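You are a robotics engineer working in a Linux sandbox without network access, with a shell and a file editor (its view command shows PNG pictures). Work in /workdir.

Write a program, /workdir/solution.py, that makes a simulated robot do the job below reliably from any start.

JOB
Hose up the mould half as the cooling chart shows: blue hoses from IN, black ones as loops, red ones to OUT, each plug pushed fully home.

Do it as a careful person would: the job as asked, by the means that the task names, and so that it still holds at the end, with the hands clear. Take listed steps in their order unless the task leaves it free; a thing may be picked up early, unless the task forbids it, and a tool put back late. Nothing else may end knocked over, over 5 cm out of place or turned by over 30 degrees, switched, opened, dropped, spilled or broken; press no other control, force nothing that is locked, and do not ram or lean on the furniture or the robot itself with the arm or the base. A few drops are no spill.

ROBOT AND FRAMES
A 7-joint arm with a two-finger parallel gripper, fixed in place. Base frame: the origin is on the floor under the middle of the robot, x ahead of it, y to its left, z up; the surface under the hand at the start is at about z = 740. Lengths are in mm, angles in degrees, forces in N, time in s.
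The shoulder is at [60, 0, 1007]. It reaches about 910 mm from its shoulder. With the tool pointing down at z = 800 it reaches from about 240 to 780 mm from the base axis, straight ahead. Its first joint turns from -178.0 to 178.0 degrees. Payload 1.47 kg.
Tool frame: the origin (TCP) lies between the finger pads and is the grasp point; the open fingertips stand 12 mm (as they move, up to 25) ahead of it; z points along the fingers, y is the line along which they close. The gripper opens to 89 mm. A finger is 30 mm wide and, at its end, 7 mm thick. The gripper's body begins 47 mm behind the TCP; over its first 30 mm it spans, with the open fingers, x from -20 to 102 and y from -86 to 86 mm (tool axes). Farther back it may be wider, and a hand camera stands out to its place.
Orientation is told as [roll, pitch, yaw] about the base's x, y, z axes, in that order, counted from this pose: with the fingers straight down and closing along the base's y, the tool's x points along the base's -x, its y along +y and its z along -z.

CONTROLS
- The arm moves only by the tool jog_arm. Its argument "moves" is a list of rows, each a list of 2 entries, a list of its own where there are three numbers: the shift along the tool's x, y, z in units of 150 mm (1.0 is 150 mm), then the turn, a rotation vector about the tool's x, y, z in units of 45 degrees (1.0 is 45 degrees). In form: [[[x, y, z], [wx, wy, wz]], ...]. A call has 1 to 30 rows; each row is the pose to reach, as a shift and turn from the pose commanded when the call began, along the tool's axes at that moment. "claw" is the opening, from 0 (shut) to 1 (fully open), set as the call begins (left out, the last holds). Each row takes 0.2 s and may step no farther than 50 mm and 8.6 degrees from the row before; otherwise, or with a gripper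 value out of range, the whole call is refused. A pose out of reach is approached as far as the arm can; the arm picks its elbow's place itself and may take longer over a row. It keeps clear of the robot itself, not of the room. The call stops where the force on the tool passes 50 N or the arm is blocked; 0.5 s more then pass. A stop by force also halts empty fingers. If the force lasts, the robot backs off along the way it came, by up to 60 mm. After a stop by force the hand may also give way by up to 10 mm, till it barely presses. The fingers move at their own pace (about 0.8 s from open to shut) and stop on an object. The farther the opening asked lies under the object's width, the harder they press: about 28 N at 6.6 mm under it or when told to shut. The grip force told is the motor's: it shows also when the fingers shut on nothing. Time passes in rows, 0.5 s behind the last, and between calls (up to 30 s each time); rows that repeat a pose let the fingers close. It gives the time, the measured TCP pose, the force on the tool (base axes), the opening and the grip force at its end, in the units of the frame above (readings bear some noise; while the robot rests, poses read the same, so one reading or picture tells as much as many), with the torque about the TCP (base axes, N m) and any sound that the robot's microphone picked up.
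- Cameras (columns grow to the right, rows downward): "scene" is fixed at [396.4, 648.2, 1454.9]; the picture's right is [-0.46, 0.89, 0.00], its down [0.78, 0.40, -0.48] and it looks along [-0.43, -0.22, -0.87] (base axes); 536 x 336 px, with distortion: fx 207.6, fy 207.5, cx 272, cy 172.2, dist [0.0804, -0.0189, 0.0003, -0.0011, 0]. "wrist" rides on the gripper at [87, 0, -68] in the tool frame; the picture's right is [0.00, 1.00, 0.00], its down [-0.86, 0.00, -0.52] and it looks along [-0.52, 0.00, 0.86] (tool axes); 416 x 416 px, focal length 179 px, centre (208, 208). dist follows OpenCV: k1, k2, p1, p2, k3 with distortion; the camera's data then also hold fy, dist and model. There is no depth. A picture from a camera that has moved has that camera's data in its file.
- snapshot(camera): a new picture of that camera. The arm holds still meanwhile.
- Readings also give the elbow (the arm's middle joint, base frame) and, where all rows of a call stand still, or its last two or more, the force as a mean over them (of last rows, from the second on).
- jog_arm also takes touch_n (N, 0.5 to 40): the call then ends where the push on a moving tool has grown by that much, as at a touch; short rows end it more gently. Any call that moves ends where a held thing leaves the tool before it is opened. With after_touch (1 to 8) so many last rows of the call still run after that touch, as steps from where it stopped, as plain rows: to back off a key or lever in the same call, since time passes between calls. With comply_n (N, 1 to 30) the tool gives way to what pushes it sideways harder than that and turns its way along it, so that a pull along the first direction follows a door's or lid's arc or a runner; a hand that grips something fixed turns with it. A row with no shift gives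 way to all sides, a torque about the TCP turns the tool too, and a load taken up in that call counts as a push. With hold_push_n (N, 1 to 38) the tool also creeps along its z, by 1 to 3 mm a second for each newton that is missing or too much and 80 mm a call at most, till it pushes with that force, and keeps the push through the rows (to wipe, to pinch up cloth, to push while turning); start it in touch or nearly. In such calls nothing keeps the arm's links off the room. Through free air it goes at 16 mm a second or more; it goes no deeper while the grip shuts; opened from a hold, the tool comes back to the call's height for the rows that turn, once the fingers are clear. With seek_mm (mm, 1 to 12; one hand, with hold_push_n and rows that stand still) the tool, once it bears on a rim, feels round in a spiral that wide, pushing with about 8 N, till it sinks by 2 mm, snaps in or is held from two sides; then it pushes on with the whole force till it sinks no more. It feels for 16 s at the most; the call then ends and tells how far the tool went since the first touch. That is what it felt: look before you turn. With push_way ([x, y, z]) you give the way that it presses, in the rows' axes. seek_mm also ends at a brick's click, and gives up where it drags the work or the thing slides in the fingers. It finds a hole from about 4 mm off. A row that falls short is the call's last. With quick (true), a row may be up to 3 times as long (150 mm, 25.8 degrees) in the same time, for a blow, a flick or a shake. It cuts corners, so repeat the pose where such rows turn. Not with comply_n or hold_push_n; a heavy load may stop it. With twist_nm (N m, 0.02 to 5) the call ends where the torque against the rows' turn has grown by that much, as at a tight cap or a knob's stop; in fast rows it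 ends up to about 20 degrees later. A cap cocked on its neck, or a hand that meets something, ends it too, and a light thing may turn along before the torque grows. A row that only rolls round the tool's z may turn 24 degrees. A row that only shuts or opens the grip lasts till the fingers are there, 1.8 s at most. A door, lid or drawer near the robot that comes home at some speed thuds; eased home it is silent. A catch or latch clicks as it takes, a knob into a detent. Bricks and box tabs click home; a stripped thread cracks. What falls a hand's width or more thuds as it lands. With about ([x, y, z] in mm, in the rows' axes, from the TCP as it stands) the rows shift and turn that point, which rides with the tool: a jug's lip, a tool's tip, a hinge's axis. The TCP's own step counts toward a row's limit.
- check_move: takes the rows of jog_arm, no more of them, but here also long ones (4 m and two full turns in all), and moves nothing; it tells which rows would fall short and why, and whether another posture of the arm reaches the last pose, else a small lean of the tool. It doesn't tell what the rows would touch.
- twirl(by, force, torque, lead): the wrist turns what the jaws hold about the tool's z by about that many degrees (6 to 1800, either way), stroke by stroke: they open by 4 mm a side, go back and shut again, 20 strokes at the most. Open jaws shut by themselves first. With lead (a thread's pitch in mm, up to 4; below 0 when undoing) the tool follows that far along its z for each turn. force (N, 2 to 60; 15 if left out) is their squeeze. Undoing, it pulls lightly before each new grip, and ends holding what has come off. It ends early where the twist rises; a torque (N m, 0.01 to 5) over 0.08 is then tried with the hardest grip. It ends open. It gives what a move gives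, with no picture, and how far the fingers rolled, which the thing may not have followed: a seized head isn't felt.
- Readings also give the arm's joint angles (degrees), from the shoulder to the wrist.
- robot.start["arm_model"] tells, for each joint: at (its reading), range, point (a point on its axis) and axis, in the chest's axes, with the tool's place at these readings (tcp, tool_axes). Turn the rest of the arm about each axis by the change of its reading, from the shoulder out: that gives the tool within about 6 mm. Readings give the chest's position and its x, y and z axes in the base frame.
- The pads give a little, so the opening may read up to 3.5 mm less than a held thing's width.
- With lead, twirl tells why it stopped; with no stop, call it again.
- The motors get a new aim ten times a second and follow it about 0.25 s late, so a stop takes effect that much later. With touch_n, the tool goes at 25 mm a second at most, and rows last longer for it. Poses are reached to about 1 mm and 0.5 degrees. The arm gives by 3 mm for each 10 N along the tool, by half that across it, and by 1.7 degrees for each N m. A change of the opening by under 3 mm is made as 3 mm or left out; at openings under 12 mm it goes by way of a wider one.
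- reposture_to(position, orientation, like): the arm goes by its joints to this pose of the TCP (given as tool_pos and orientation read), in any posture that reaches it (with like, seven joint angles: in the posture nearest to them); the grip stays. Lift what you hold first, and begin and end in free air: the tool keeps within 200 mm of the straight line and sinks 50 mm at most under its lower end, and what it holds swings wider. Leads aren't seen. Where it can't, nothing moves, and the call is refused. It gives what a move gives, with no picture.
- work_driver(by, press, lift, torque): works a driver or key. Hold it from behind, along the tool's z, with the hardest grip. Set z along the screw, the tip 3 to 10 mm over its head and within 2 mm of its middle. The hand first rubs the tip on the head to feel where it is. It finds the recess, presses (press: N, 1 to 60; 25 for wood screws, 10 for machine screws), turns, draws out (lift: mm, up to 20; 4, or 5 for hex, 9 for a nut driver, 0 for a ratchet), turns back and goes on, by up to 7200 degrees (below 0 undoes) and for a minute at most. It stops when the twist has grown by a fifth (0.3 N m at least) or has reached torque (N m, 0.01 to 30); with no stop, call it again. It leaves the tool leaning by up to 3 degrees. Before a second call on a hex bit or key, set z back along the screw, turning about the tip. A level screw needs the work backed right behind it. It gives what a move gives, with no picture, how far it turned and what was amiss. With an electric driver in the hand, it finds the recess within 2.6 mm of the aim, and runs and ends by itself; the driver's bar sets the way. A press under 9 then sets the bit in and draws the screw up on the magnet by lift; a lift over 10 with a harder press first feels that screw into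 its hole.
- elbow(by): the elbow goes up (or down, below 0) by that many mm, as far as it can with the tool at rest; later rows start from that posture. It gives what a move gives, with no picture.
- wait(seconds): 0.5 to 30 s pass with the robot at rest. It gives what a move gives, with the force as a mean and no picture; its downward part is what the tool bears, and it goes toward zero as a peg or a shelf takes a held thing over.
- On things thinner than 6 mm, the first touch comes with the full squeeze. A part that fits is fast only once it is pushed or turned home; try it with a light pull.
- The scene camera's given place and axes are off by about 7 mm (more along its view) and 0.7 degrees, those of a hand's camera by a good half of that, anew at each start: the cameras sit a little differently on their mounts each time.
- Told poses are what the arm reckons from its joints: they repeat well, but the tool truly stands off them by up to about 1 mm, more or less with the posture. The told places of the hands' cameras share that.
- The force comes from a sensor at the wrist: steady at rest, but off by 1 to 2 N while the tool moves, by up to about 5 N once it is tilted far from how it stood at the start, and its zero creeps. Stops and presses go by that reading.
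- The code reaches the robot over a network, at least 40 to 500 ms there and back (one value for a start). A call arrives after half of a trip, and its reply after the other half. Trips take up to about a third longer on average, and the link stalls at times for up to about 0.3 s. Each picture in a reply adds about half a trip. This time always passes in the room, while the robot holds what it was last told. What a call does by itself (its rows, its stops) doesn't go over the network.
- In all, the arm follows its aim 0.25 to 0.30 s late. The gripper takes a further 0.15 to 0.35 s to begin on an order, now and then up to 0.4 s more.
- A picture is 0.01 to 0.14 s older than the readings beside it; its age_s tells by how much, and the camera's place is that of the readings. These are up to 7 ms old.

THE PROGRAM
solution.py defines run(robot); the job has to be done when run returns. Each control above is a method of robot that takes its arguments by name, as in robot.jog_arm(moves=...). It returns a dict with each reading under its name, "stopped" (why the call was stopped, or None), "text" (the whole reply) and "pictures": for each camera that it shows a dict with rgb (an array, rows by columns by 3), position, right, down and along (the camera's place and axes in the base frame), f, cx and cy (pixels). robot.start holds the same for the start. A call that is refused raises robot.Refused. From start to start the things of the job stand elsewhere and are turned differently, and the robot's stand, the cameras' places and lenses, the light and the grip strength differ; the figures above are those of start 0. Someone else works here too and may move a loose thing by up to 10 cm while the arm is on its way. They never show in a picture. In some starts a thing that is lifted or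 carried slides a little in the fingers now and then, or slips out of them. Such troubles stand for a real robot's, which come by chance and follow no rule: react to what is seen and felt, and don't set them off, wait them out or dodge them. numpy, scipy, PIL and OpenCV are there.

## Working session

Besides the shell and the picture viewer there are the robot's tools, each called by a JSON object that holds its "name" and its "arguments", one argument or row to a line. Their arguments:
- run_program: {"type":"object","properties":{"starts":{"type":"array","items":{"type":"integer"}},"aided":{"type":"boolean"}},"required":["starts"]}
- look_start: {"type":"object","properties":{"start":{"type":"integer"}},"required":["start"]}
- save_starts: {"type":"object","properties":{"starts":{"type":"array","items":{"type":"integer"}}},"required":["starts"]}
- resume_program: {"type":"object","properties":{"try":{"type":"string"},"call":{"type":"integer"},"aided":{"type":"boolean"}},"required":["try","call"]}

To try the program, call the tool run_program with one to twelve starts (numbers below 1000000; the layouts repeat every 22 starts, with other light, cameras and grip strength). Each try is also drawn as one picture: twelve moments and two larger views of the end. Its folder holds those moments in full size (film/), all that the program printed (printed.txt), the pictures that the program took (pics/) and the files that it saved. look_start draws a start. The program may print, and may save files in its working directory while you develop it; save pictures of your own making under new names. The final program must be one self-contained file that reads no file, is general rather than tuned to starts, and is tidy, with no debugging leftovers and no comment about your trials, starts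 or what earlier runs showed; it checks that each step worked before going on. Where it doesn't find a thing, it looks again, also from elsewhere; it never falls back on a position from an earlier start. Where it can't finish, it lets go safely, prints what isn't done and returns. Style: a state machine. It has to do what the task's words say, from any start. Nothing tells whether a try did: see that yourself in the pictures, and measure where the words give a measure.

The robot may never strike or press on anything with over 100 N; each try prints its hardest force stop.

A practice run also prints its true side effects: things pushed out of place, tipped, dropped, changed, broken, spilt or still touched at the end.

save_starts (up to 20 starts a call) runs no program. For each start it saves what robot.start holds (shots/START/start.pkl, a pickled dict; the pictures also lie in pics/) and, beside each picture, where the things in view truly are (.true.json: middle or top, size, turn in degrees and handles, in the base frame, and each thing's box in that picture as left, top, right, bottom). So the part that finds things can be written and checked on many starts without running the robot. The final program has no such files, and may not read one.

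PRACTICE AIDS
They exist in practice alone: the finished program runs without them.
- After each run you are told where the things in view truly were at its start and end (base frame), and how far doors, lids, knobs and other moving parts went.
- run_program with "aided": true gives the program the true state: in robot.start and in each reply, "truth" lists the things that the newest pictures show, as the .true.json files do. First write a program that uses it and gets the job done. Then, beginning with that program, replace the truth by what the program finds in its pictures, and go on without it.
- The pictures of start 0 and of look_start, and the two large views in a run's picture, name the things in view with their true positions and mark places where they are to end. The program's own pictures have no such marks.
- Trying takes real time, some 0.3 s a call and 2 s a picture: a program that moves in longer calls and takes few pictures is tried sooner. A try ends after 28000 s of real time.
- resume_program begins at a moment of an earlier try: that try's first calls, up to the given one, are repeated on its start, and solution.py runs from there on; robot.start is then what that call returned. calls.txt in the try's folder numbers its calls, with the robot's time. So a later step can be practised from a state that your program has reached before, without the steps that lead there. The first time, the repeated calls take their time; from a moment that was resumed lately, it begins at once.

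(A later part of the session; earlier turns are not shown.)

```bash
cd /workdir && cat src/80_job.py
```

```text
# ---------------------------------------------------------------------------- the job

# Places to look from: ahead, left and height over the bench, then yaw, pitch and roll.
FAR_VIEWS = [(-135.0, left, 240.0, 180.0, 0.0, 0.0) for left in (-380.0, -130.0, 130.0, 380.0)]
NEAR_VIEWS = [(-250.0, left, 200.0, 180.0, -25.0, 0.0) for left in (270.0, 0.0, -270.0)]
PORT_VIEWS = ([(-110.0, -200.0, 140.0, 55.0, 0.0, -25.0), (-120.0, -50.0, 140.0, 40.0, 5.0, -20.0),
               (-110.0, 130.0, 140.0, 70.0, 0.0, -30.0)],
              [(-110.0, 200.0, 140.0, 305.0, 0.0, 25.0), (-120.0, 50.0, 140.0, 320.0, 5.0, 20.0),
               (-110.0, -130.0, 140.0, 290.0, 0.0, 30.0)])
CHART_VIEWS = [(-20.0, 20.0, 300.0, 180.0, -60.0, 0.0), (-60.0, -30.0, 280.0, 180.0, -66.0, 0.0),
               (0.0, 60.0, 330.0, 180.0, -54.0, 0.0)]
SETBACKS_PER_STEP, MOST_SURVEYS = 7, 60


class Job:
    """The state machine.  Each state is a method that returns the next state."""

    def __init__(self, robot):
        self.arm = Arm(robot)
        self.lens = np.zeros(7)
        self.rig = self.scene = None
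        self.links, self.put_off = [], []
        self.snapped, self.seated = set(), set()    # ports: a plug was heard to go in; is seen in
        self.plugs, self.unmoved = [], []           # loose plugs: now; before the last hose was laid
        self.missed = []                            # points at which a grip has failed
        self.link = self.hose = self.grip = self.drag_plan = self.lay_plan = None
        self.hoses, self.pull = [], []
        self.port = self.held = None                # where the held plug is bound; it, in tool axes
        self.far_end = self.unloaded = None         # the held hose's other end; force before a push
        self.setbacks = 0                           # since the last step that worked
        self.surveys = 0

    def run(self):
        state = self.find_rig
        while state:
            try:
                state = state()
            except (Trouble, self.arm.robot.Refused) as trouble:
                print(f"{state.__name__}: {trouble}")
                self.setbacks += 1
                state = self.recover

    # ------------------------------------------------------------------ helpers

    def viewpoint(self, ahead, left, height, yaw, pitch, roll):
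        """A pose to look from, a little elsewhere after each setback."""
        aside = 22.0 * min(self.setbacks, 1) * direction(137.0 * self.setbacks)
        pose = Pose(self.rig.above_bench(ahead, left, height) + aside, self.rig.yaw + yaw, pitch, roll)
        pose = pose.within_reach()
        wrist = wrist_angle(pose.position, pose.yaw)
        pose.yaw += wrist - np.clip(wrist, -160.0, 160.0)
        return pose

    def look_from(self, place):
        self.arm.reposture(self.viewpoint(*place))
        return self.arm.photograph(self.lens)

    def over(self, pose):
        return pose.at_height(self.rig.bench + TRAVEL_HEIGHT).within_reach()

    def rise(self):
        """Draw the empty hand up and away, and open it."""
        arm = self.arm
        if arm.aim.position[2] < self.rig.bench + TRAVEL_HEIGHT - 10.0:
            drawn = arm.aim.shifted(-80.0 * arm.aim.axes[:, 2])
            arm.move(drawn, self.over(drawn))
        arm.grip(FULL_OPENING)

    def held_plug(self):
        pose = self.arm.pose
        axis = pose.axes @ self.held.axis
        return Plug(self.held.colour, pose.position + pose.axes @ self.held.centre,
                    compass(axis), np.degrees(np.arcsin(axis[2])))

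    def check_hold(self):
        slide = collar_slide(self.arm.photograph(self.lens), self.held_plug())
        if not self.arm.holding or slide is None:
            raise Trouble("the plug is not between the fingers")
        if abs(slide) > 3.5:
            raise Trouble("the plug has slid in the fingers")

    # ------------------------------------------------------------------ getting to know the work

    def find_rig(self):
        views = []
        for bearing in (40.0, -10.0, 85.0, -60.0, 130.0, -110.0):
            bearing += 17.0 * (self.setbacks % 3)
            self.arm.reposture(Pose(SHOULDER + 470.0 * direction(bearing) + 70.0 * UP, bearing + 180.0, -20.0))
            views.append(self.arm.photograph(self.lens))
            self.rig = rough_rig(views)
            if self.rig:
                return self.measure_rig
        raise Trouble("the mould was not found")

    def measure_rig(self):
        views = [self.look_from(place) for place in [FAR_VIEWS[0], FAR_VIEWS[-1]] + NEAR_VIEWS]
        self.rig, overlap = match_manifolds(views, self.rig)
        if overlap < 0.5:
            raise Trouble("the manifolds are not where they seemed to be")
        views = views[2:]
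        for places in PORT_VIEWS:
            poses = [self.viewpoint(*place) for place in places]
            self.arm.reposture(self.over(poses[0]))
            for pose in poses:
                self.arm.travel(pose)
                views.append(self.arm.photograph(self.lens))
            self.arm.travel(self.over(poses[-1]))
        self.rig, self.lens = measure_rig(views, self.rig, self.lens)
        return self.read_chart

    def read_chart(self):
        for place in CHART_VIEWS:
            self.links = read_links(self.look_from(place), self.rig) or []
            if self.links:
                print("The chart shows:", "; ".join(map(str, self.links)))
                self.setbacks = 0
                return self.survey
        raise Trouble("the chart could not be read")

    def survey(self):
        """Look over the whole bench: where the loose plugs lie, and whether the seated ones
        are still in."""
        sights = [Sight(self.look_from(place), self.rig) for place in FAR_VIEWS + NEAR_VIEWS]
        self.scene = Scene(sights, self.rig)
        self.scene.missed = self.missed
        self.plugs = self.scene.loose_plugs()
        self.seated = {name for name in self.snapped if self.scene.plugged(name)}
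        for name in self.snapped - self.seated:
            print(f"survey: no plug is seen in port {name}")
        self.surveys += 1
        return self.choose

    # ------------------------------------------------------------------ choosing the next step

    def open_links(self):
        return [link for link in self.links if not self.seated.issuperset(link.ports)]

    def choose(self):
        """Pick the link to work on.  One that will not succeed is put off till after the others."""
        if self.setbacks >= SETBACKS_PER_STEP:
            self.put_off.append(self.link)
            self.setbacks, self.missed = 0, []
        links = [link for link in self.open_links() if self.put_off.count(link) < 2]
        if not links or self.surveys > MOST_SURVEYS:
            return self.finish
        self.link = min(links, key=lambda link: (self.put_off.count(link), self.seated.isdisjoint(link.ports)))
        ports = [name for name in self.link.ports if name not in self.seated]
        lean = lean_needed(self.rig, ports)
        moved = [plug for plug in self.plugs if self.setbacks or not any(map(plug.same_as, self.unmoved))]
        half_done = [Hose(self.scene, self.rig.seated(link.colour, name), moved, lean, name)
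                     for link in self.open_links() for name in self.seated.intersection(link.ports)]
        for self.hose in half_done:
            if self.hose.port in self.link.ports:
                self.port, self.lay_plan, self.pull = ports[0], None, []
                return self.choose_grip
        loose = [plug for plug in self.plugs if not any(plug in hose.plugs for hose in half_done)]
        self.hoses = loose_hoses(self.scene, loose, lean)
        return self.choose_hose

    def choose_hose(self):
        """Pick a hose for the link, and first pull out any other that it would trap."""
        trapped = [hose for hose in self.hoses if hose.trapped_by(self.scene, self.link)]
        self.hose = min((hose for hose in self.hoses if hose.colour == self.link.colour), default=None,
                        key=lambda hose: min(cheapest(hose.firm_grips).cost, 5.0) - 6.0 * (hose in trapped))
        if not self.hose:
            raise Trouble(f"no {self.link.colour} hose was found")
        for hose in trapped:
            if hose is not self.hose and self.setbacks < SETBACKS_PER_STEP / 2:
                self.drag_plan = cheapest(drags(self.scene, hose, self.link))
                if self.drag_plan:
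                    self.hose = hose
                    return self.drag
        return self.choose_grip

    def choose_grip(self):
        """Plan to take a plug of the hose, or else to drag the hose to where that can be done."""
        hose = self.hose
        self.grip = cheapest(hose.firm_grips)
        cost = self.grip.cost if self.grip else np.inf
        fair = FAIR_GRIP + 0.3 * self.setbacks
        if cost > fair:
            self.drag_plan = cheapest(drags(self.scene, hose))
            if self.drag_plan and self.drag_plan.grip.cost < cost:
                return self.drag
            if not np.isfinite(cost):
                raise Trouble(f"the {hose.colour} hose lies where the hand cannot get at it")
        if not hose.port:
            self.scene.forget(hose.path)
            others = [other for other in self.hoses if other is not hose]
            pull = cheapest(Pull(self.scene, hose, grip, others) for grip in hose.firm_grips
                            if grip.cost <= max(cost, fair))
            self.grip, self.pull = pull.grip, pull.way
            self.lay_plan = cheapest(lays(self.scene, self.link, others))
            self.port, self.unmoved = self.lay_plan.port, self.plugs
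        return self.take

    # ------------------------------------------------------------------ handling hoses

    def close_on(self, grip):
        """Feel the way down to a grip and shut the fingers."""
        arm, tool = self.arm, grip.pose.axes[:, 2]
        self.missed.append(grip.point)
        arm.travel(grip.pose.shifted(-60.0 * tool).within_reach(), opening=grip.opening, rest=2)
        arm.travel(grip.pose.shifted(-35.0 * tool))
        if arm.move(grip.pose, step=10.0, touch_n=6.0, rest=1):
            if arm.miss(grip.pose)[0] > 3.5:
                raise Trouble("the fingers came down on something")
            arm.move(arm.pose.shifted(-0.7 * tool))
        arm.grip(0.0)
        if not arm.holding:
            raise Trouble("the fingers shut on nothing")

    def drag(self):
        arm, plan = self.arm, self.drag_plan
        self.setbacks, self.far_end = self.setbacks + 1, None
        arm.reposture(self.over(plan.grip.pose))
        self.close_on(plan.grip)
        start, lift = arm.aim, 22.0 * UP
        arm.travel(start.shifted(0.15 * plan.shift + lift), start.shifted(plan.shift + lift), touch_n=12.0)
        arm.move(start.shifted(plan.shift + 2.0 * UP), step=10.0, touch_n=5.0)
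        arm.grip(plan.grip.opening)
        self.rise()
        return self.survey

    def take(self):
        """Look at the chosen plug from close by, and grip it."""
        arm, rig, plug = self.arm, self.rig, self.grip.plug
        upright = Pose(self.grip.point, self.grip.pose.yaw)
        poses = [upright.shifted(upright.axes @ [-90.0, side, 0.0]).at_height(rig.bench + 150.0).within_reach()
                 for side in (-65.0, 65.0)]
        lows = [upright.at_height(rig.bench + height).within_reach() for height in (100.0, 125.0, 150.0, 175.0)]
        poses.append(next((pose for pose in lows if rig.clearance(pose, FULL_OPENING) > 8.0), lows[-1]))
        arm.reposture(self.over(poses[0]))
        sights = []
        for pose in poses:
            arm.travel(pose)
            sights.append(Sight(arm.photograph(self.lens), rig))
        middle = rig.local(plug.centre)[:2]
        scene = Scene(sights, rig, middle - 60.0, middle + 60.0)
        seen = fit_plug(sights, plug)
        if seen.quality < 0.6 or np.linalg.norm(seen.centre - plug.centre) > 10.0:
            raise Trouble("the plug is no longer where it was")
        if seen.centre[2] < rig.bench + PLUG_RADIUS + 2.0:
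            seen.centre[2] = rig.bench + PLUG_RADIUS
        grip = firm_grip(scene, seen, self.hose.lean)
        if not np.isfinite(grip.cost):
            self.missed.append(self.grip.point)
            raise Trouble("the hand cannot get at the plug")
        self.close_on(grip)
        if not 2.0 * PLUG_RADIUS - 2.6 < arm.width < 2.0 * PLUG_RADIUS + 1.2:
            arm.grip(grip.opening)
            raise Trouble("the fingers did not shut on the plug alone")
        centre = (seen.centre - arm.pose.position) @ arm.pose.axes * [1.0, 0.0, 1.0]
        self.held = Plug(plug.colour, centre, 0.0, self.hose.lean)
        self.far_end = max(self.hose.path[[0, -1]], key=lambda end: np.linalg.norm(end - plug.centre))
        back = 0.0 if self.lay_plan else 6.0
        arm.travel(arm.aim.shifted(arm.aim.axes @ [-back, 0.0, -24.0]), touch_n=12.0)
        self.check_hold()
        self.missed.pop()
        return self.pull_free if self.pull else self.lay if self.lay_plan else self.carry

    def pull_free(self):
        """Draw the hose from under the others, so that it does not lift them."""
        self.arm.travel(*self.pull, touch_n=12.0)
        if not self.arm.holding:
            raise Trouble("the plug was lost")
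        return self.lay

    def lay(self):
        """Lift the hose clear of the others and lay it out toward its first port."""
        arm, plan = self.arm, self.lay_plan
        drawn = arm.aim.shifted(-45.0 * self.rig.inward * (self.rig.local(arm.aim.position)[0] > -120.0))
        drawn = Pose(drawn.position, drawn.yaw).shifted(-30.0 * drawn.axes[:, 0]).at_height(self.rig.bench + 140.0)
        arm.travel(drawn.within_reach(), plan.hanging, swing=True, touch_n=12.0, rest=2)
        self.far_end = plan.landing
        arm.travel(plan.touching, step=20.0, rest=1)
        arm.travel(*plan.way, step=25.0)
        return self.carry

    def before_port(self, gap, left=0.0, up=0.0):
        """The pose that has the held plug's pin this far before its port."""
        return port_pose(self.rig, self.port, self.held).shifted(self.rig.axes @ [-gap, left, up])

    def carry(self):
        """Bring the held plug before its port; a hose that is plugged in bends into a loop."""
        arm, goal = self.arm, self.before_port(42.0, up=35.0)
        if self.lay_plan:
            arm.travel(goal)
        else:
            anchor = self.rig.port(self.hose.port) - 90.0 * self.rig.inward
            lifted = arm.aim.shifted(0.15 * (anchor - arm.aim.position)).at_height(self.rig.bench + 115.0)
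            arm.travel(lifted, goal.shifted(-25.0 * self.rig.inward + 20.0 * UP), goal, touch_n=12.0)
        self.check_hold()
        return self.plug_in

    def push(self, left, up):
        """Push the plug at its port step by step, giving way to the side, till it snaps in.
        Gives up on the flat face, where it does not advance, or at the greatest force."""
        arm, rig = self.arm, self.rig
        arm.move(self.before_port(9.0, left, up), step=12.0, touch_n=8.0)
        arm.move(self.before_port(6.0, left, up), step=5.0, rest=2)
        self.unloaded = arm.force
        offset, force, touched = np.array([-6.0, left, up]), np.zeros(3), None
        while offset[0] < 36.0:
            offset += [3.0, 0.25 * force[1], 0.25 * force[2] + 0.8 * (touched is not None)]
            stopped = arm.move(self.before_port(-offset[0], *offset[1:]), rest=1)
            force, depth = (arm.force - self.unloaded) @ rig.axes, rig.local(self.held_plug().at(PLUG_HALF))[0]
            if "snap" in arm.heard:
                return True
            if touched is None and -force[0] > 2.5:
                touched = depth
            if stopped or -force[0] > 41.0 or (-force[0] > 17.0 and depth - touched < 1.0):
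                break
        arm.move(self.before_port(6.0, left, up), step=5.0, rest=1)
        return False

    def plug_in(self):
        arm = self.arm
        for left, up in ((0, 0), (0, 4), (0, -4), (4, 0), (-4, 0), (0, 8), (0, -8)):
            if self.push(left, up):
                break
            if not arm.holding:
                raise Trouble("the plug was lost")
        else:
            raise Trouble(f"the plug did not go into port {self.port}")
        self.snapped.add(self.port)
        self.setbacks, self.missed = 0, []
        for _ in range(3):
            force = (arm.force - self.unloaded) @ self.rig.axes
            arm.move(arm.aim.shifted(self.rig.axes @ (force * [0.3, 0.2, 0.2] + [0.6, 0.0, 0.0])), rest=1)
        arm.grip(27.0)
        self.rise()
        return self.survey

    # ------------------------------------------------------------------ setbacks and the end

    def set_down(self):
        """Put what is held on a free spot of the bench nearby, with its hose drawn out
        rather than pushed along."""
        arm, rig = self.arm, self.rig
        ahead, left, height = rig.local(arm.aim.position) + [0.0, 0.0, PORT_HEIGHT]
        low = PLUG_RADIUS + GRIP_DEPTH + 2.0
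        if self.far_end is not None and (height > 70.0 or ahead > -60.0 and height > 55.0):
            length = HOSE_LENGTH[self.hose.colour]
            goals = []
            for a, b in itertools.product(np.arange(-210.0, -90.0, 25.0), np.arange(-250.0, 251.0, 25.0)):
                spot = rig.above_bench(a, left + b, low)
                span, way = np.linalg.norm(spot - self.far_end), compass(spot - self.far_end)
                yaw = arm.aim.yaw + np.clip(wrap(way + 180.0 - arm.aim.yaw), -60.0, 60.0)
                strain = span - length + 10.0 if self.hose.port else 0.3 * (length - span)
                goal = Pose(spot, yaw, -self.held.pitch)
                if goal.reachable and abs(wrist_angle(spot, yaw)) < 170.0:
                    goals.append((resting_cost(self.scene, spot, yaw + 180.0, self.held.pitch) + max(strain, 0.0) / 20.0
                                  + np.linalg.norm((spot - arm.aim.position)[:2]) / 250.0, goal))
            goal = min(goals, key=lambda goal: goal[0])[1]
            away = arm.aim.shifted(-max(ahead + 70.0, 0.0) * rig.inward)
            arm.move(away, goal.shifted(70.0 * UP), step=25.0, touch_n=12.0)
        if rig.local(arm.aim.position)[2] + PORT_HEIGHT > low + 1.0:
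            arm.move(arm.aim.at_height(rig.bench + low), step=10.0, touch_n=6.0)

    def recover(self):
        """Let go safely, get the hand clear and look again."""
        if self.setbacks > (2 * SETBACKS_PER_STEP if self.links else 4):
            return self.finish
        if self.arm.holding:
            self.set_down()
        if self.arm.opening < 20.0:
            self.arm.grip(26.0)
        if self.rig:
            self.rise()
        return self.survey if self.links else self.find_rig

    def finish(self):
        if not self.links:
            print("Not done: the mould and its chart could not be made out, so no hose is plugged in.")
        for link in self.open_links():
            print(f"Not done: the {link}.")
        if self.links and not self.open_links():
            print("All hoses are plugged in.")


def run(robot):
    Job(robot).run()
```

```bash
cd /workdir && cat src/10_head.py src/20_arm.py src/25_hand.py src/30_view.py
```

```text
"""Hose up a mould half as its cooling chart shows.

Lengths are in mm, angles in degrees, forces in N.  The mould and its two manifolds
are called the rig.  Rig coordinates are (into the port face, to the left, up), from
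the middle of the row of ports.
"""
import functools
import itertools

import cv2
import numpy as np
from scipy import ndimage
from scipy.optimize import least_squares
from scipy.spatial.transform import Rotation

UP = np.array([0.0, 0.0, 1.0])
SHOULDER = np.array([60.0, 0.0, 1007.0])
WRIST_BEHIND, WRIST_ASIDE = 250.0, 76.0
STRETCH = (170.0, 640.0)
PUSHING_STRETCH = 612.0
NOMINAL_BENCH = 740.0
FULL_OPENING = 89.0

# The rig: where each port lies along the face, and how high things stand.
PORTS = {"IN A": 291.0, "IN B": 249.0,
         **{str(k + 1): 147.0 - 42.0 * k for k in range(8)},
         "OUT A": -249.0, "OUT B": -291.0}
PORT_HEIGHT = 48.0
MANIFOLD_SPAN = 540.0
MANIFOLD = ((0.0, 226.0, -40.0), (46.0, 314.0, 44.0))
MOULD = ((0.0, -178.0, -48.0), (128.0, 178.0, 44.0))
BASE_PLATE = ((-6.0, -200.0, -48.0), (134.0, 200.0, -35.0))
MOULD_TOP = ((20.0, -140.0, 44.0), (128.0, 140.0, 53.0))
GUIDE_PIN = ((13.0, 151.0, 44.0), (115.0, 165.0, 86.0))
PIPE = ((46.0, 178.0, -48.0), (150.0, 300.0, 44.0))
CHART_MIDDLE = (268.0, 0.0, 127.0)
BENCH_FRONT, BENCH_SIDE = -238.0, 500.0
TRAVEL_HEIGHT = 200.0

# The hoses.  A plug is measured along its axis from its middle, the pin being ahead.
HOSE_LENGTH = {"blue": 322.0, "black": 262.0, "red": 322.0}
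HOSE_RADIUS = 3.5
PLUG_RADIUS = 8.5
PLUG_HALF = 20.0
PLUG_BODY = ((-20.0, 4.5), (-17.5, 6.8), (-14.5, 8.4), (1.3, 8.4))
PLUG_COLLAR = ((1.3, 7.6), (11.0, 7.6))
PLUG_FACE = ((11.0, 7.0),)
PLUG_PIN = ((11.0, 2.3), (19.5, 2.0))
GRIP_BEHIND, GRIP_DEPTH = 10.5, 17.5
FAIR_GRIP = 1.2
CIRCLE = np.array([(np.cos(a), np.sin(a)) for a in np.arange(12) * np.pi / 6])
PAINT = {"bench": (95, 95, 95), "blue": (45, 80, 160), "red": (150, 36, 32), "black": (42, 42, 42),
         "brass": (135, 104, 34), "dull brass": (60, 46, 18), "steel": (170, 170, 170)}


class Trouble(Exception):
    """A step did not work out as it should."""


def unit(v):
    v = np.asarray(v, float)
    return v / np.maximum(np.linalg.norm(v, axis=-1, keepdims=True), 1e-9)


def wrap(angle):
    return (angle + 180.0) % 360.0 - 180.0


def direction(yaw, pitch=0.0):
    """Unit vector with this compass angle, raised by pitch."""
    yaw, pitch = np.radians(yaw), np.radians(pitch)
    return np.array([np.cos(yaw) * np.cos(pitch), np.sin(yaw) * np.cos(pitch), np.sin(pitch)])


def compass(v):
    return float(np.degrees(np.arctan2(v[1], v[0])))


def ramp(x, low, high):
    return np.clip((x - low) / (high - low), 0.0, 1.0)


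def sample(image, uv):
    """Bilinear look-up of pixel positions (..., 2) in a picture."""
    return ndimage.map_coordinates(image, [uv[..., 1], uv[..., 0]], order=1, mode="nearest")


# ---------------------------------------------------------------------------- the arm

class Pose:
    """A tool pose.  The hand faces along yaw with its camera behind it; pitch raises
    that direction and roll turns the hand about it.  The yaw is not wrapped, so it
    also tells on which side of its travel the wrist stands."""

    FLIP = np.diag([-1.0, 1.0, -1.0])

    def __init__(self, position, yaw, pitch=0.0, roll=0.0):
        self.position = np.array(position, float)
        self.yaw, self.pitch, self.roll = float(yaw), float(pitch), float(roll)

    @property
    def angles(self):
        return [self.roll, -self.pitch, wrap(self.yaw)]

    @property
    def axes(self):
        return Rotation.from_euler("xyz", self.angles, degrees=True).as_matrix() @ self.FLIP

    def shifted(self, by):
        return Pose(self.position + by, self.yaw, self.pitch, self.roll)

    def at_height(self, z):
        return self.shifted(UP * (z - self.position[2]))

    def toward(self, other, share, swing=False):
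        """The pose part way to another: in a line, or swinging round the shoulder."""
        position = self.position + share * (other.position - self.position)
        if swing:
            a, b = self.position - SHOULDER, other.position - SHOULDER
            radius = (1 - share) * np.hypot(*a[:2]) + share * np.hypot(*b[:2])
            bearing = compass(a) + share * wrap(compass(b) - compass(a))
            position[:2] = (SHOULDER + radius * direction(bearing))[:2]
        mine = np.array([self.yaw, self.pitch, self.roll])
        return Pose(position, *(mine + share * ([other.yaw, other.pitch, other.roll] - mine)))

    @property
    def stretch(self):
        """How far the wrist stands from the shoulder."""
        tool = self.axes[:, 2]
        offset = self.position - SHOULDER - WRIST_BEHIND * tool
        outward = unit(offset * [1, 1, 0])
        return float(np.linalg.norm(offset - WRIST_ASIDE * unit(outward - (outward @ tool) * tool)))

    @property
    def reachable(self):
        return STRETCH[0] < self.stretch < STRETCH[1]

    def within_reach(self):
        """The same pose, moved in or out as far as the arm needs it to."""
        pose, outward = self, unit((self.position - SHOULDER) * [1, 1, 0])
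        for _ in range(60):
            if STRETCH[0] + 15.0 < pose.stretch < STRETCH[1] - 20.0:
                break
            pose = pose.shifted(outward * (8.0 if pose.stretch < 400.0 else -8.0))
        return pose


def wrist_angle(position, yaw):
    """What the last joint reads for a hand pointing down, with the elbow upright."""
    return compass(position - SHOULDER) + 180.0 - yaw


def yaw_within_travel(position, yaw, wrist=0.0):
    """The same direction, unwrapped so that the wrist stands nearest to this angle."""
    return yaw + 360.0 * round((wrist_angle(position, yaw) - wrist) / 360.0)


class Arm:
    """Moves the tool between poses and keeps track of the pose that is commanded."""

    def __init__(self, robot):
        self.robot = robot
        self.reading = robot.start
        self.aim = self.pose
        self.heard = ""
        self.opening = FULL_OPENING

    @property
    def pose(self):
        roll, pitch, yaw = self.reading["orientation"]
        position = np.array(self.reading["tool_pos"], float)
        yaw = yaw_within_travel(position, yaw, self.reading["joint angles"][6])
        return Pose(position, yaw, -pitch, roll)

    @property
    def width(self):
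        return self.reading["width"]

    @property
    def holding(self):
        return self.opening < HOSE_RADIUS < self.width

    @property
    def force(self):
        return np.array(self.reading.get("mean force", self.reading["wrist_force"]), float)

    def rows_through(self, waypoints, step, turn, swing):
        poses, last = [], self.aim
        for goal in waypoints:
            trace = [last.toward(goal, s, swing).position for s in np.linspace(0, 1, 9)]
            length = np.linalg.norm(np.diff(trace, axis=0), axis=1).sum()
            angle = np.linalg.norm([goal.yaw - last.yaw, abs(goal.pitch - last.pitch)
                                    + abs(goal.roll - last.roll)])
            count = int(np.ceil(max(length / step, angle / turn, 1e-3)))
            poses += [last.toward(goal, (k + 1) / count, swing) for k in range(count)]
            last = goal
        return poses

    def move(self, *waypoints, step=42.0, turn=7.5, swing=False, opening=None, rest=0, **guard):
        """Go through the waypoints.  Returns why the move was stopped, or None."""
        poses = self.rows_through(waypoints, step, turn, swing)
        poses += poses[-1:] * rest
        if opening is not None:
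            self.opening = opening
            guard["claw"] = float(np.clip(opening / FULL_OPENING, 0.0, 1.0))
        self.heard = ""
        while poses:
            count = 22 if len(poses) > 22 else len(poses)
            batch, poses = poses[:count], poses[count:]
            axes = self.aim.axes
            rows = [[(axes.T @ (p.position - self.aim.position) / 150.0).tolist(),
                     (Rotation.from_matrix(axes.T @ p.axes).as_rotvec(degrees=True) / 45.0).tolist()]
                    for p in batch]
            self.reading = self.robot.jog_arm(moves=rows, **guard)
            self.heard += str(self.reading.get("heard", ""))
            self.aim = batch[-1]
            if self.reading["stopped"]:
                self.aim = self.pose
                return self.reading["stopped"]
        return None

    def miss(self, goal):
        """How far the tool stands off a pose, in mm and in degrees."""
        pose = self.pose
        angle = Rotation.from_matrix(pose.axes.T @ goal.axes).magnitude()
        return np.linalg.norm(pose.position - goal.position), np.degrees(angle)

    def travel(self, *waypoints, **how):
        """A move through free air, which has to arrive."""
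        stopped = self.move(*waypoints, **how)
        distance, angle = self.miss(waypoints[-1])
        if not stopped and (distance > 2.0 or angle > 1.2) and np.linalg.norm(self.force) < 6.0:
            self.move(self.aim, rest=2)
            self.aim = self.pose
            stopped = self.move(waypoints[-1], step=20.0, rest=1)
            distance, angle = self.miss(waypoints[-1])
        if stopped or distance > 4.0 or angle > 2.5:
            self.aim = self.pose
            raise Trouble(f"the arm fell short of its aim ({stopped or 'not reached'})")

    def grip(self, opening):
        self.move(self.aim, opening=opening, rest=2)

    def reposture(self, goal):
        """Go to a pose high over the bench by the joints, ending with the elbow upright."""
        offset = goal.position - SHOULDER
        stretch = np.hypot(offset[0], offset[1]) - 400.0
        like = [compass(offset), 0.16 * stretch, 0.0, 120.0 - 0.16 * stretch, 0.0, 60.0 - abs(goal.pitch),
                np.clip(wrist_angle(goal.position, goal.yaw), -170.0, 170.0)]
        try:
            self.reading = self.robot.reposture_to(position=goal.position.tolist(), orientation=goal.angles,
                                                   like=[float(angle) for angle in like])
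        except self.robot.Refused:
            self.travel(goal, swing=True)
        self.aim = self.pose
        if self.reading["stopped"]:
            raise Trouble(f"the arm was stopped on its way ({self.reading['stopped']})")

    def photograph(self, lens):
        picture = self.robot.snapshot(camera="wrist")["pictures"]["wrist"]
        return View(picture, lens, self.pose, self.width)


def fingertip_reach(opening):
    """How far the fingertips stand ahead of the TCP; they ride on 55 mm links."""
    return np.sqrt(55.0 ** 2 - (opening / 2 - 9.0) ** 2) - 30.0


def hand_parts(opening):
    """The corners of the hand's convex parts in tool axes: both fingertips, then the
    fingers' roots and links, the body and the camera."""
    gap, tip = opening / 2, fingertip_reach(opening)
    outlines = [(15.5, [(gap, tip), (gap + 7, tip), (gap + 13, tip - 37), (gap, tip - 37)]),
                (13.0, [(gap + 2, tip - 35), (gap + 17, tip - 35), (gap + 35, tip - 60),
                        (gap + 2, tip - 52)]),
                (14.0, [(gap + 2, tip - 46), (gap / 1.6 + 54, tip - 63), (gap / 1.6 + 56, tip / 2 - 72),
                        (60, -95), (10, -76)])]
    parts = [np.array([(x, side * y, z) for y, z in outline for x in (-half, half)])
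             for half, outline in outlines for side in (-1, 1)]
    for layers in (((-20, 20, 42, -47), (-24, 28, 49, -55), (-40, 40, 55, -110)),
                   ((70, 103, 23, -54), (70, 103, 23, -90))):
        parts.append(np.array([(x, y, z) for back, front, half, z in layers
                               for x in (back, front) for y in (-half, half)], float))
    return parts


@functools.lru_cache(maxsize=None)
def hand_points(opening):
    """Points all over the hand, in tool axes."""
    shares = np.linspace(0.0, 1.0, 7)[:, None]
    return np.concatenate([a + shares * (b - a) for part in hand_parts(opening)
                           for a, b in itertools.combinations(part, 2)])


# ---------------------------------------------------------------------------- pictures

class View:
    """A wrist picture.  The lens holds what calibration adds to the camera's told data:
    a shift and a turn in its own axes and a change of its focal length."""

    def __init__(self, picture, lens, pose, opening):
        self.picture, self.pose, self.opening = picture, pose, opening
        self.calibrate(lens)
        rgb = np.asarray(picture["rgb"], np.float32) + 1.0
        plain = rgb[rgb.max(axis=2) < 1.45 * rgb.min(axis=2)]
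        plain = plain[plain[:, 1] > 0.8 * np.median(plain[:, 1])]
        cast = np.median(plain / plain.mean(axis=1, keepdims=True), axis=0)
        self.rgb = rgb / cast.astype(np.float32)
        self.grey = self.rgb.mean(axis=2)
        hand = self.silhouette([pose.position + part @ pose.axes.T
                                for part in hand_parts(opening)[:-1]])
        hand[[0, -1]], hand[:, [0, -1]] = True, True
        self.clearance = ndimage.distance_transform_edt(~hand)

    def calibrate(self, lens):
        p = self.picture
        told = np.column_stack([p["right"], p["down"], p["along"]])
        self.origin = p["position"] + told @ lens[:3]
        self.axes = told @ Rotation.from_rotvec(lens[3:6]).as_matrix()
        self.focal = p["f"] * (1.0 + lens[6])
        self.centre = np.array([p["cx"], p["cy"]]) - 0.5

    def project(self, points):
        local = (points - self.origin) @ self.axes
        return local[..., :2] / np.maximum(local[..., 2:], 1.0) * self.focal + self.centre

    def rays(self, uv):
        flat = (np.asarray(uv, float) - self.centre) / self.focal
        return unit(np.concatenate([flat, np.ones_like(flat[..., :1])], axis=-1) @ self.axes.T)

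    def on_level(self, uv, z):
        rays = self.rays(uv)
        return self.origin + rays * ((z - self.origin[2]) / np.minimum(rays[..., 2:], -1e-3))

    def silhouette(self, solids):
        """Mask of convex solids, each given by its corners."""
        mask = np.zeros(self.grey.shape, np.uint8)
        for corners in solids:
            outline = cv2.convexHull((16 * self.project(corners).clip(-4000, 4000)).astype(np.int32))
            cv2.fillConvexPoly(mask, outline, 1, shift=4)
        return mask > 0

    def shows(self, uv, margin=3.0):
        """Whether pixels lie in the picture and clear of the hand."""
        return sample(self.clearance, np.atleast_2d(uv)).reshape(uv.shape[:-1]) > margin

    def sees(self, point, margin=3.0):
        return (point - self.origin) @ self.axes[:, 2] > 15.0 and self.shows(self.project(point), margin)
```

```bash
cd /workdir && cat src/70_plan.py src/55_scene.py
```

```text
# ---------------------------------------------------------------------------- planning

class Grip:
    """A way to take hold of a point of a hose or plug, with what speaks against it."""

    def __init__(self, scene, point, radius, yaw, pitch=0.0, roll=0.0, opening=30.0):
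        rig, self.point, self.opening = scene.rig, point, opening
        yaw = yaw_within_travel(point, yaw)
        wrist = wrist_angle(point, yaw)
        pose = Pose(point, yaw + wrist - np.clip(wrist, -168.0, 168.0), pitch, roll)
        tool = pose.axes[:, 2]
        lowest = (point - GRIP_DEPTH * tool + hand_points(opening) @ pose.axes.T)[:, 2].min()
        self.pose = pose.shifted(-tool * (GRIP_DEPTH + max(rig.bench + 1.3 - lowest, 0.0) / -tool[2]))
        self.cost = np.inf
        if self.pose.reachable:
            clearance = rig.clearance(self.pose, opening)
            if clearance > 3.0:
                self.cost = (10.0 * scene.crowding(self.pose, opening, radius)
                             + 0.5 * ramp(clearance, 12.0, 3.0) + 0.3 * ramp(abs(wrist), 150.0, 180.0)
                             + 0.4 * ramp(self.pose.stretch, 600.0, STRETCH[1]) + 0.03 * (30.0 - opening)
                             + sum(0.8 for spot in scene.missed if np.linalg.norm(spot - point) < 15.0))


def cheapest(options):
    return min(options, key=lambda option: option.cost, default=None)


def port_pose(rig, name, held):
    """The pose that has a held plug, given in tool axes, with its pin at the mouth of a
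    port.  The hand rolls about the plug where it could not reach otherwise."""
    port, most = rig.port(name), 12.0 + held.pitch / 3.0
    yaw, poses = yaw_within_travel(port, rig.yaw + 180.0), []
    for roll in sorted(np.linspace(-most, most, 9), key=abs):
        x, y, z = Rotation.from_euler("yx", [held.pitch, roll], degrees=True).as_euler("xyz", degrees=True)
        pose = Pose(port, yaw + z, -y, x)
        poses.append(pose.shifted(-pose.axes @ held.at(PLUG_HALF)))
    return min(poses, key=lambda pose: max(pose.stretch, PUSHING_STRETCH))


def lean_needed(rig, names):
    """How far the hand must lean back over the hose to push a plug into any of these ports."""
    for lean in (0.0, 6.0, 9.0, 12.0, 15.0, 20.0):
        held = Plug(None, GRIP_BEHIND * direction(0.0, lean) + GRIP_DEPTH * UP, 0.0, lean)
        if all(port_pose(rig, name, held).stretch <= PUSHING_STRETCH for name in names):
            break
    return lean


def firm_grip(scene, plug, lean, openings=(30.0, 24.0)):
    """The grip by which a plug can be pushed home: on its body, the camera over its pin."""
    slope = plug.pitch if abs(plug.pitch) > 8.0 else 0.0
    grip = cheapest(Grip(scene, plug.at(-GRIP_BEHIND), PLUG_RADIUS, plug.yaw + 180.0, -slope - lean, 0.0, opening)
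                    for opening in openings)
    grip.cost += abs(slope) / 50.0 + (np.inf if abs(slope + lean) > 38.0 else 0.0)
    grip.plug = plug
    return grip


def resting_cost(scene, centre, yaw, lean=0.0):
    """What speaks against taking a plug that comes to lie about here."""
    ahead, left, _ = scene.rig.local(centre)
    centre = scene.rig.above_bench(ahead, left, PLUG_RADIUS)
    grip = firm_grip(scene, Plug(None, centre, yaw), lean, openings=(30.0,))
    return (0.3 * grip.cost + 10.0 * scene.clutter(grip.point) + ramp(ahead, -110.0, -70.0)
            + ramp(grip.pose.stretch, 570.0, 620.0) + ramp(grip.pose.stretch, 210.0, STRETCH[0])
            + max(BENCH_FRONT - ahead, abs(left) - BENCH_SIDE, 0.0) / 4.0)


class Hose:
    """A hose as it lies, traced from one plug.  That one may be seated in a port, and the
    other one may be out of sight."""

    def __init__(self, scene, plug, ends, lean, port=None):
        self.colour, self.lean, self.port = plug.colour, lean, port
        far, path = scene.follow(plug, [end for end in ends if end.colour == plug.colour and end is not plug])
        self.plugs = [end for end in (None if port else plug, far) if end]
        tail = path[-1] + np.outer([8.0, 16.0, 24.0, 32.0], far.axis if far else unit(path[-1] - path[-3]))
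        self.path = np.concatenate([plug.at([12.0, 4.0, -4.0, -12.0]), path, tail])
        self.firm_grips = [firm_grip(scene, end, lean) for end in self.plugs]

    def trapped_by(self, scene, link):
        """Whether no grip on this hose is left once the link's hose arches over it."""
        def any_left(grips, limit):
            return any(grip.cost < limit and not link.covers(scene.rig, grip.point) for grip in grips)

        return not any_left(self.firm_grips, FAIR_GRIP) and not any_left(self.rough_grips(scene), 1.6)

    def rough_grips(self, scene):
        """Grips that will do for dragging: a leaning one on a plug, or a pinch of the hose."""
        grips = []
        for plug, turn, pitch, roll in itertools.product(
                self.plugs, (0.0, 180.0), (0.0, -15.0, 15.0), (0.0, -9.0, 9.0, -16.0, 16.0, -22.0, 22.0)):
            grips.append(Grip(scene, plug.at(-7.0), PLUG_RADIUS, plug.yaw + turn, pitch, roll, 26.0))
            grips[-1].cost += (abs(pitch) + 2.0 * abs(roll)) / 40.0
        lying = [k for k in range(20 if self.port else 7, len(self.path) - 7, 2)
                 if self.path[k, 2] < scene.rig.bench + 24.0 and scene.shade(self.colour, self.path[k - 1:k + 2]).min() > 0.5]
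        for k, turn, pitch in itertools.product(lying, (0.0, 180.0), (0.0, -12.0, 12.0)):
            yaw = compass(self.path[k + 2] - self.path[k - 2]) + turn
            grips.append(Grip(scene, self.path[k], HOSE_RADIUS, yaw, pitch, 0.0, 20.0))
            grips[-1].cost += abs(pitch) / 20.0 + min(len(self.path) - k, 99 if self.port else k) / 40.0
        return [grip for grip in grips if np.isfinite(grip.cost)]

    def dragged(self, point, shift):
        """Where the middles of the free plugs end, and how they point, if this point of the
        hose is moved.  The piece in the fingers moves with them and the rest trails it."""
        held = int(np.linalg.norm(self.path - point, axis=1).argmin())
        if self.port and np.linalg.norm(point + shift - self.path[4]) > 8.0 * (held - 4) - 20.0:
            return []
        ends = []
        for part in [self.path[held:]] + ([] if self.port else [self.path[held::-1]]):
            chain = part[::-4][::-1].copy()
            for _ in range(12):
                chain[:2] += shift / 12.0
                for k in range(2, len(chain)):
                    chain[k] = chain[k - 1] + 32.0 * unit(chain[k] - chain[k - 1])
            way = unit(chain[-1] - chain[-2] if len(chain) > 1 else part[-1] - point)
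            ends.append((chain[-1] - 12.0 * way, compass(way)))
        return ends


def loose_hoses(scene, plugs, lean):
    """The hoses that end in these plugs."""
    hoses = []
    for plug in sorted(plugs, key=lambda plug: -plug.quality):
        taken = [end for hose in hoses for end in hose.plugs]
        if plug not in taken:
            hoses.append(Hose(scene, plug, [end for end in plugs if end not in taken], lean))
    return hoses


class Drag:
    """Moving a hose by a rough grip, so that one of its plugs can then be taken firmly."""

    def __init__(self, scene, hose, grip, shift, link):
        self.grip, self.shift, self.cost = grip, shift, np.inf
        way = [grip.pose.shifted(share * shift + 20.0 * UP) for share in (0.15, 0.4, 0.7)]
        way.append(grip.pose.shifted(shift))
        if (scene.rig.local(grip.point + shift)[0] > BENCH_FRONT
                and all(pose.reachable and scene.rig.clearance(pose, grip.opening) > 3.0 for pose in way)):
            ends = [resting_cost(scene, centre, yaw, hose.lean) + 3.0 * bool(link and link.covers(scene.rig, centre))
                    for centre, yaw in hose.dragged(grip.point, shift)]
            self.cost = grip.cost + min(ends, default=np.inf) + np.linalg.norm(shift) / 200.0


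def drags(scene, hose, link=None):
    """The ways to drag a hose; with a link, out from under the place of that link's hose."""
    grips = []
    for grip in sorted(hose.rough_grips(scene), key=lambda grip: grip.cost):
        if len(grips) < 4 and all(np.linalg.norm(grip.point - other.point) > 30.0 for other in grips):
            grips.append(grip)
    options = [Drag(scene, hose, grip, length * direction(scene.rig.yaw + angle), link) for grip in grips
               for length in (50.0, 90.0, 135.0, 185.0) for angle in range(0, 360, 24)]
    return [drag for drag in options if np.isfinite(drag.cost)]


class Pull:
    """Drawing a hose lengthwise, by a firm grip, from under any others that it crosses."""

    def __init__(self, scene, hose, grip, others):
        self.grip, self.way, self.cost = grip, [], grip.cost
        path = hose.path if grip.plug is hose.plugs[0] else hose.path[::-1]
        crossed = [k for other in others for k, point in enumerate(path)
                   if np.linalg.norm((other.path - point)[:, :2], axis=1).min() < 8.0]
        if crossed:
            first = min(crossed)
            length, bearing = 8.0 * (len(path) - first) + 15.0, compass(path[0] - path[max(first, 6)])
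            ways = {turn: list(self.free_way(scene, bearing + turn, 8.0 * first, length))
                    for turn in np.arange(-48.0, 49.0, 8.0)}
            self.way = ways[max(ways, key=lambda turn: len(ways[turn]) - abs(turn) / 20.0)]
            self.cost += max(length - 30.0 * len(self.way), 0.0) / 100.0

    def free_way(self, scene, bearing, crossing, length):
        """Poses along a bearing, as far as the hand is free to go.  They rise as they get
        away from the crossing."""
        rig, opening = scene.rig, 2.0 * PLUG_RADIUS
        for out in np.arange(30.0, length + 30.0, 30.0):
            pose = self.grip.pose.shifted(out * direction(bearing))
            pose = pose.at_height(rig.bench + 55.0 + 70.0 * ramp(crossing + out, 100.0, 300.0))
            ahead, left, _ = rig.local(pose.position)
            if (not pose.reachable or ahead < BENCH_FRONT or abs(left) > BENCH_SIDE
                    or abs(wrist_angle(pose.position, pose.yaw)) > 172.0
                    or rig.clearance(pose, opening) < 8.0 or scene.crowding(pose, opening, PLUG_RADIUS) > 0.15):
                return
            yield pose


class Lay:
    """Laying a hanging hose down toward its first port, so that its free plug comes to rest
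    where it can be taken, on the side of its second port."""

    def __init__(self, scene, colour, first, second, angle, others):
        rig, length = scene.rig, HOSE_LENGTH[colour]
        self.port = first
        heading = rig.yaw + 180.0 - np.sign(PORTS[second] - PORTS[first]) * angle

        def pose(out, height):
            position = rig.above_bench(-55.0, PORTS[first], height) + out * direction(heading)
            return Pose(position, yaw_within_travel(position, heading))

        self.hanging, self.touching = pose(length - 60.0, length + 75.0), pose(length - 60.0, length + 10.0)
        self.way = [pose((length - 60.0) * (1.0 - u),
                         110.0 + (length - 100.0) * np.sqrt(1.0 - u * u) * (1.0 - 0.35 * np.sin(np.pi * u)))
                    for u in np.linspace(0.0, 1.0, 9)[1:]]
        self.way = [step.within_reach() for step in self.way]
        self.landing = pose(length, PLUG_RADIUS).position
        nearest = min([np.linalg.norm(plug.centre - self.landing) for hose in others for plug in hose.plugs
                       if hose.colour == colour], default=99.0)
        self.cost = (resting_cost(scene, self.landing, heading) + ramp(nearest, 70.0, 30.0)
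                     + abs(angle - 58.0) / 80.0 + max(self.hanging.stretch - 615.0, 0.0) / 10.0)
        self.hanging, self.touching = self.hanging.within_reach(), self.touching.within_reach()


def lays(scene, link, others):
    return [Lay(scene, link.colour, *ports, angle, others)
            for ports in (link.ports, link.ports[::-1]) for angle in np.arange(44.0, 82.0, 3.0)]


# ---------------------------------------------------------------------------- the bench

def varied_best(scores, states, count):
    """Indices of high scores that have different states and do not all crowd in one place,
    which is told by a state's first three numbers."""
    def cells(values):
        return values.round().astype(np.int64) @ 1021 ** np.arange(values.shape[1])

    order = np.argsort(-scores)
    order = order[np.sort(np.unique(cells(states[order]), return_index=True)[1])]
    places = cells(states[order, :3] / 4.0)
    grouped = np.argsort(places, kind="stable")
    rank = np.empty(len(order))
    rank[grouped] = np.arange(len(order)) - np.searchsorted(places[grouped], places[grouped])
    return order[np.argsort(0.12 * rank - scores[order])[:count]]


class Scene:
    """The space over the bench, cut into cells.  For each colour, a cell tells how far the
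    pictures agree that it holds that colour.  Bare bench speaks against it in full;
    another colour only in part, as that may stand in front."""

    CELL = 2.5
    COLOURS = (*HOSE_LENGTH, "brass")

    def __init__(self, sights, rig, low=(-330.0, -620.0), high=(110.0, 620.0)):
        self.sights, self.rig = sights, rig
        self.missed = []
        self.corner = rig.above_bench(*low, self.CELL)
        rows, columns = (int((b - a) / self.CELL) + 1 for a, b in zip(low, high))
        votes = np.zeros((2, 40, rows, columns, 4), np.float32)
        for sight in sights:
            view = sight.view
            shade = np.dstack([sight.shade[c] for c in self.COLOURS]).astype(np.float32)
            taken = cv2.morphologyEx(shade.max(axis=2), cv2.MORPH_CLOSE, np.ones((3, 3), np.uint8))[..., None]
            steep = view.rays(np.dstack(np.indices(view.grey.shape)[::-1]))[..., 2:].clip(-1.0, 0.0)
            weight = np.dstack([sight.known[c] for c in self.COLOURS]) * steep ** 2
            ballots = [(weight * part).astype(np.float32)
                       for part in (shade, 1.0 - 0.65 * (taken - shade))]
            lens = np.array([[view.focal, 0, view.centre[0]], [0, view.focal, view.centre[1]], [0, 0, 1]])
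            for level in range(votes.shape[1]):
                start = self.corner + level * self.CELL * UP - view.origin
                if start[2] > -20.0:
                    break
                warp = lens @ view.axes.T @ np.column_stack([rig.left, rig.inward, start / self.CELL])
                for tally, ballot in zip(votes, ballots):
                    tally[level] += (300.0 / start[2]) ** 2 * cv2.warpPerspective(
                        ballot, warp, (columns, rows), flags=cv2.INTER_LINEAR | cv2.WARP_INVERSE_MAP)
        share = votes[0] / (votes[1] + 0.08)
        self.cells = {c: np.ascontiguousarray(share[..., k]) for k, c in enumerate(self.COLOURS)}
        self.cells["any"] = share.sum(axis=3).clip(0.0, 1.0)

    def shade(self, colour, points):
        ahead, left, up = np.moveaxis((points - self.corner) @ self.rig.axes / self.CELL, -1, 0)
        return ndimage.map_coordinates(self.cells[colour], [np.maximum(up, 0.0), ahead, left], order=1)

    def brass_spots(self):
        brass = ndimage.gaussian_filter(self.cells["brass"], 1.2, mode="nearest")
        peaks = np.argwhere((brass > 0.2) & (brass == ndimage.maximum_filter(brass, (7, 3, 3))))
        points = self.corner + self.CELL * peaks[:, [1, 2, 0]] @ self.rig.axes.T
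        ahead, left, _ = self.rig.local(points).T
        return points[(ahead < -7.0) | (np.abs(left) > 322.0)]

    def plugs_at(self, spot):
        """For each colour, the plug that fits best with its collar near this spot."""
        angles = list(itertools.product(np.arange(0.0, 360.0, 12.0), (0.0, -25.0, 25.0)))
        frames = np.array([[direction(yaw, pitch), direction(yaw + 90.0)] for yaw, pitch in angles])
        collars = spot + 3.5 * np.array(list(itertools.product((-1, 0, 1), (-1, 0, 1), (-2, -1, 0, 1))))
        collars[:, 2] = np.maximum(collars[:, 2], self.rig.bench + PLUG_RADIUS)

        def mean(colour, pattern):
            return self.shade(colour, collars[:, None, None] + np.array(pattern) @ frames).mean(axis=2)

        brass = mean("brass", [(1, -4), (1, 0), (1, 4), (3, 0)])
        unlikely = 0.002 * (collars[:, 2:] - self.rig.bench) + 0.15 * np.abs(frames[:, 0, 2])
        for colour in HOSE_LENGTH:
            body = mean(colour, list(itertools.product((-9, -14, -19), (-6, 0, 6))) + [(-24, 0), (-30, 0)])
            beside = mean(colour, [(-12, -12), (-12, 12), (2, 0), (9, 0)])
            score = body * np.sqrt(brass) - 0.2 * beside - unlikely
            place, turn = np.unravel_index(score.argmax(), score.shape)
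            yield Plug(colour, collars[place] - 6.0 * frames[turn, 0], *angles[turn], score.max())

    def loose_plugs(self):
        """All plugs that are not in a port."""
        guesses = [plug for spot in self.brass_spots() for plug in self.plugs_at(spot)]
        plugs, tried = [], []
        for guess in sorted(guesses, key=lambda plug: -plug.quality):
            if guess.quality < 0.15 or any(np.linalg.norm(guess.at(5.0) - other.at(5.0)) < 9.0
                                           for other in plugs + tried):
                continue
            tried.append(guess)
            plug = fit_plug(self.sights, guess)
            if plug.quality > 0.6:
                plugs.append(plug)
        distinct = []
        for plug in sorted(plugs, key=lambda plug: 0.003 * plug.centre[2] - plug.quality):
            if not any(self.look_alike(plug, other) for other in distinct):
                distinct.append(plug)
        places = [self.rig.local(plug.centre) for plug in distinct]
        return [plug for plug, (ahead, _, up) in zip(distinct, places) if ahead < -40.0 or up < -20.0]

    def look_alike(self, plug, other):
        """Whether two plugs have their collars at one place, as the nearest view has it."""
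        view = min((sight.view for sight in self.sights),
                   key=lambda view: (not view.sees(plug.centre), np.linalg.norm(view.origin - plug.centre)))
        across = np.cross(unit(plug.at(4.0) - view.origin), other.at(4.0) - plug.at(4.0))
        return np.linalg.norm(across) < 9.0 or np.linalg.norm(plug.centre - other.centre) < 10.0

    def follow(self, plug, ends, step=8.0, width=300):
        """Follow the hose from a plug to whichever of the ends it leads to.  Gives that end
        (None if it reaches none) and the points along the hose."""
        length, floor = HOSE_LENGTH[plug.colour], self.rig.bench + HOSE_RADIUS
        ends = [end for end in ends
                if np.linalg.norm(end.at(-PLUG_HALF) - plug.at(-PLUG_HALF)) < length + 20.0]
        turns = np.radians(list(itertools.product((-36, -22, -10, 0, 10, 22, 36), (-14, 0, 14))))
        paths = plug.at([-PLUG_HALF + step, -PLUG_HALF])[None]
        scores, best = np.zeros(1), (0.15, None, None)
        for count in range(1, int((1.07 if ends else 1.0) * length / step) + 1):
            last = unit(paths[:, -1] - paths[:, -2])
            yaw = np.arctan2(last[:, 1:2], last[:, :1]) + turns[:, 0]
            pitch = np.arcsin(last[:, 2:]) + turns[:, 1]
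            way = np.dstack([np.cos(yaw) * np.cos(pitch), np.sin(yaw) * np.cos(pitch), np.sin(pitch)])
            tips = paths[:, -1:] + step * way
            tips[..., 2] = np.maximum(tips[..., 2], floor)
            seen = self.shade(plug.colour, np.stack([tips, (tips + paths[:, -1:]) / 2])).mean(axis=0)
            totals = (scores[:, None] + seen - ramp(seen, 0.3, 0.05) - turns ** 2 @ [1.0, 2.5]).ravel()
            tips, way = tips.reshape(-1, 3), way.reshape(-1, 3)
            gaps = [np.linalg.norm(tips - end.at(-PLUG_HALF), axis=1) for end in ends] or [0.0]
            astray = np.maximum(np.min(gaps, axis=0) - (1.07 * length - count * step + 10.0), 0.0)
            keep = varied_best(totals - 0.1 * astray, np.hstack([tips / [3.0, 3.0, 4.0], 2.0 * way]), width)
            paths = np.concatenate([paths[keep // len(turns)], tips[keep, None]], axis=1)
            scores = totals[keep]
            for end, gap in zip(ends, gaps):
                rating = (scores / count - (gap[keep] / 25.0) ** 2 - 0.3 * (1.0 - way[keep] @ end.axis)
                          - ((count * step - length) / 60.0) ** 2)
                if rating.max() > best[0]:
                    best = (rating.max(), end, paths[rating.argmax(), 1:])
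        if best[1]:
            return best[1:]
        return self.follow(plug, []) if ends else (None, paths[scores.argmax(), 1:])

    def plugged(self, name):
        """Whether a collar and the start of a hose stand out of a port."""
        port, inward = self.rig.port(name), self.rig.inward
        collar = self.shade("brass", port + 2.0 * UP - np.outer([4.0, 6.0, 8.0], inward))
        stub = self.shade("any", port - np.outer(np.arange(24.0, 42.0, 3.0), inward))
        return collar.mean() + stub.mean() > 0.6

    def forget(self, path):
        """Take a hose out of the scene, as it is about to be moved."""
        cells = ((path - self.corner) @ self.rig.axes / self.CELL)[:, 1::-1].round().astype(np.int32)
        mask = cv2.polylines(np.zeros(self.cells["any"].shape[1:], np.uint8), [cells], False, 1, 6)
        self.cells["any"][:, mask > 0] = 0.0

    def clutter(self, point):
        """The share of the bench round a point on which something lies."""
        span = np.arange(-44.0, 45.0, 4.0)
        offsets = np.stack(np.meshgrid(span, span, np.arange(3.0, 60.0, 4.0)), axis=-1)
        taken = self.shade("any", [point[0], point[1], self.rig.bench] + offsets).max(axis=2)
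        weight = np.exp(-(span[:, None] ** 2 + span ** 2) / 1100.0)
        return float((ramp(taken, 0.5, 0.9) * weight).sum() / weight.sum())

    def crowding(self, pose, opening, inner):
        """How much lies in the way of the hand coming down on a thing of half-width inner:
        beside it, out to the backs of the fingers, or above it."""
        def taken(across, heights):
            points = np.array(list(itertools.product(np.linspace(-16.0, 16.0, 9), across, -heights)))
            points[:, 2] += fingertip_reach(opening)
            shade = self.shade("any", pose.position + points @ pose.axes.T).reshape(-1, len(heights))
            return ramp(shade.max(axis=1), 0.6, 0.9).mean()

        beside = np.linspace(inner + 3.5, opening / 2 + 8.0, 5)
        return float(taken(np.r_[beside, -beside], np.arange(1.5, 66.0, 3.0))
                     + taken(np.linspace(-9.0, 9.0, 5), np.arange(14.0 + 2.2 * inner, 66.0, 3.0)))
```

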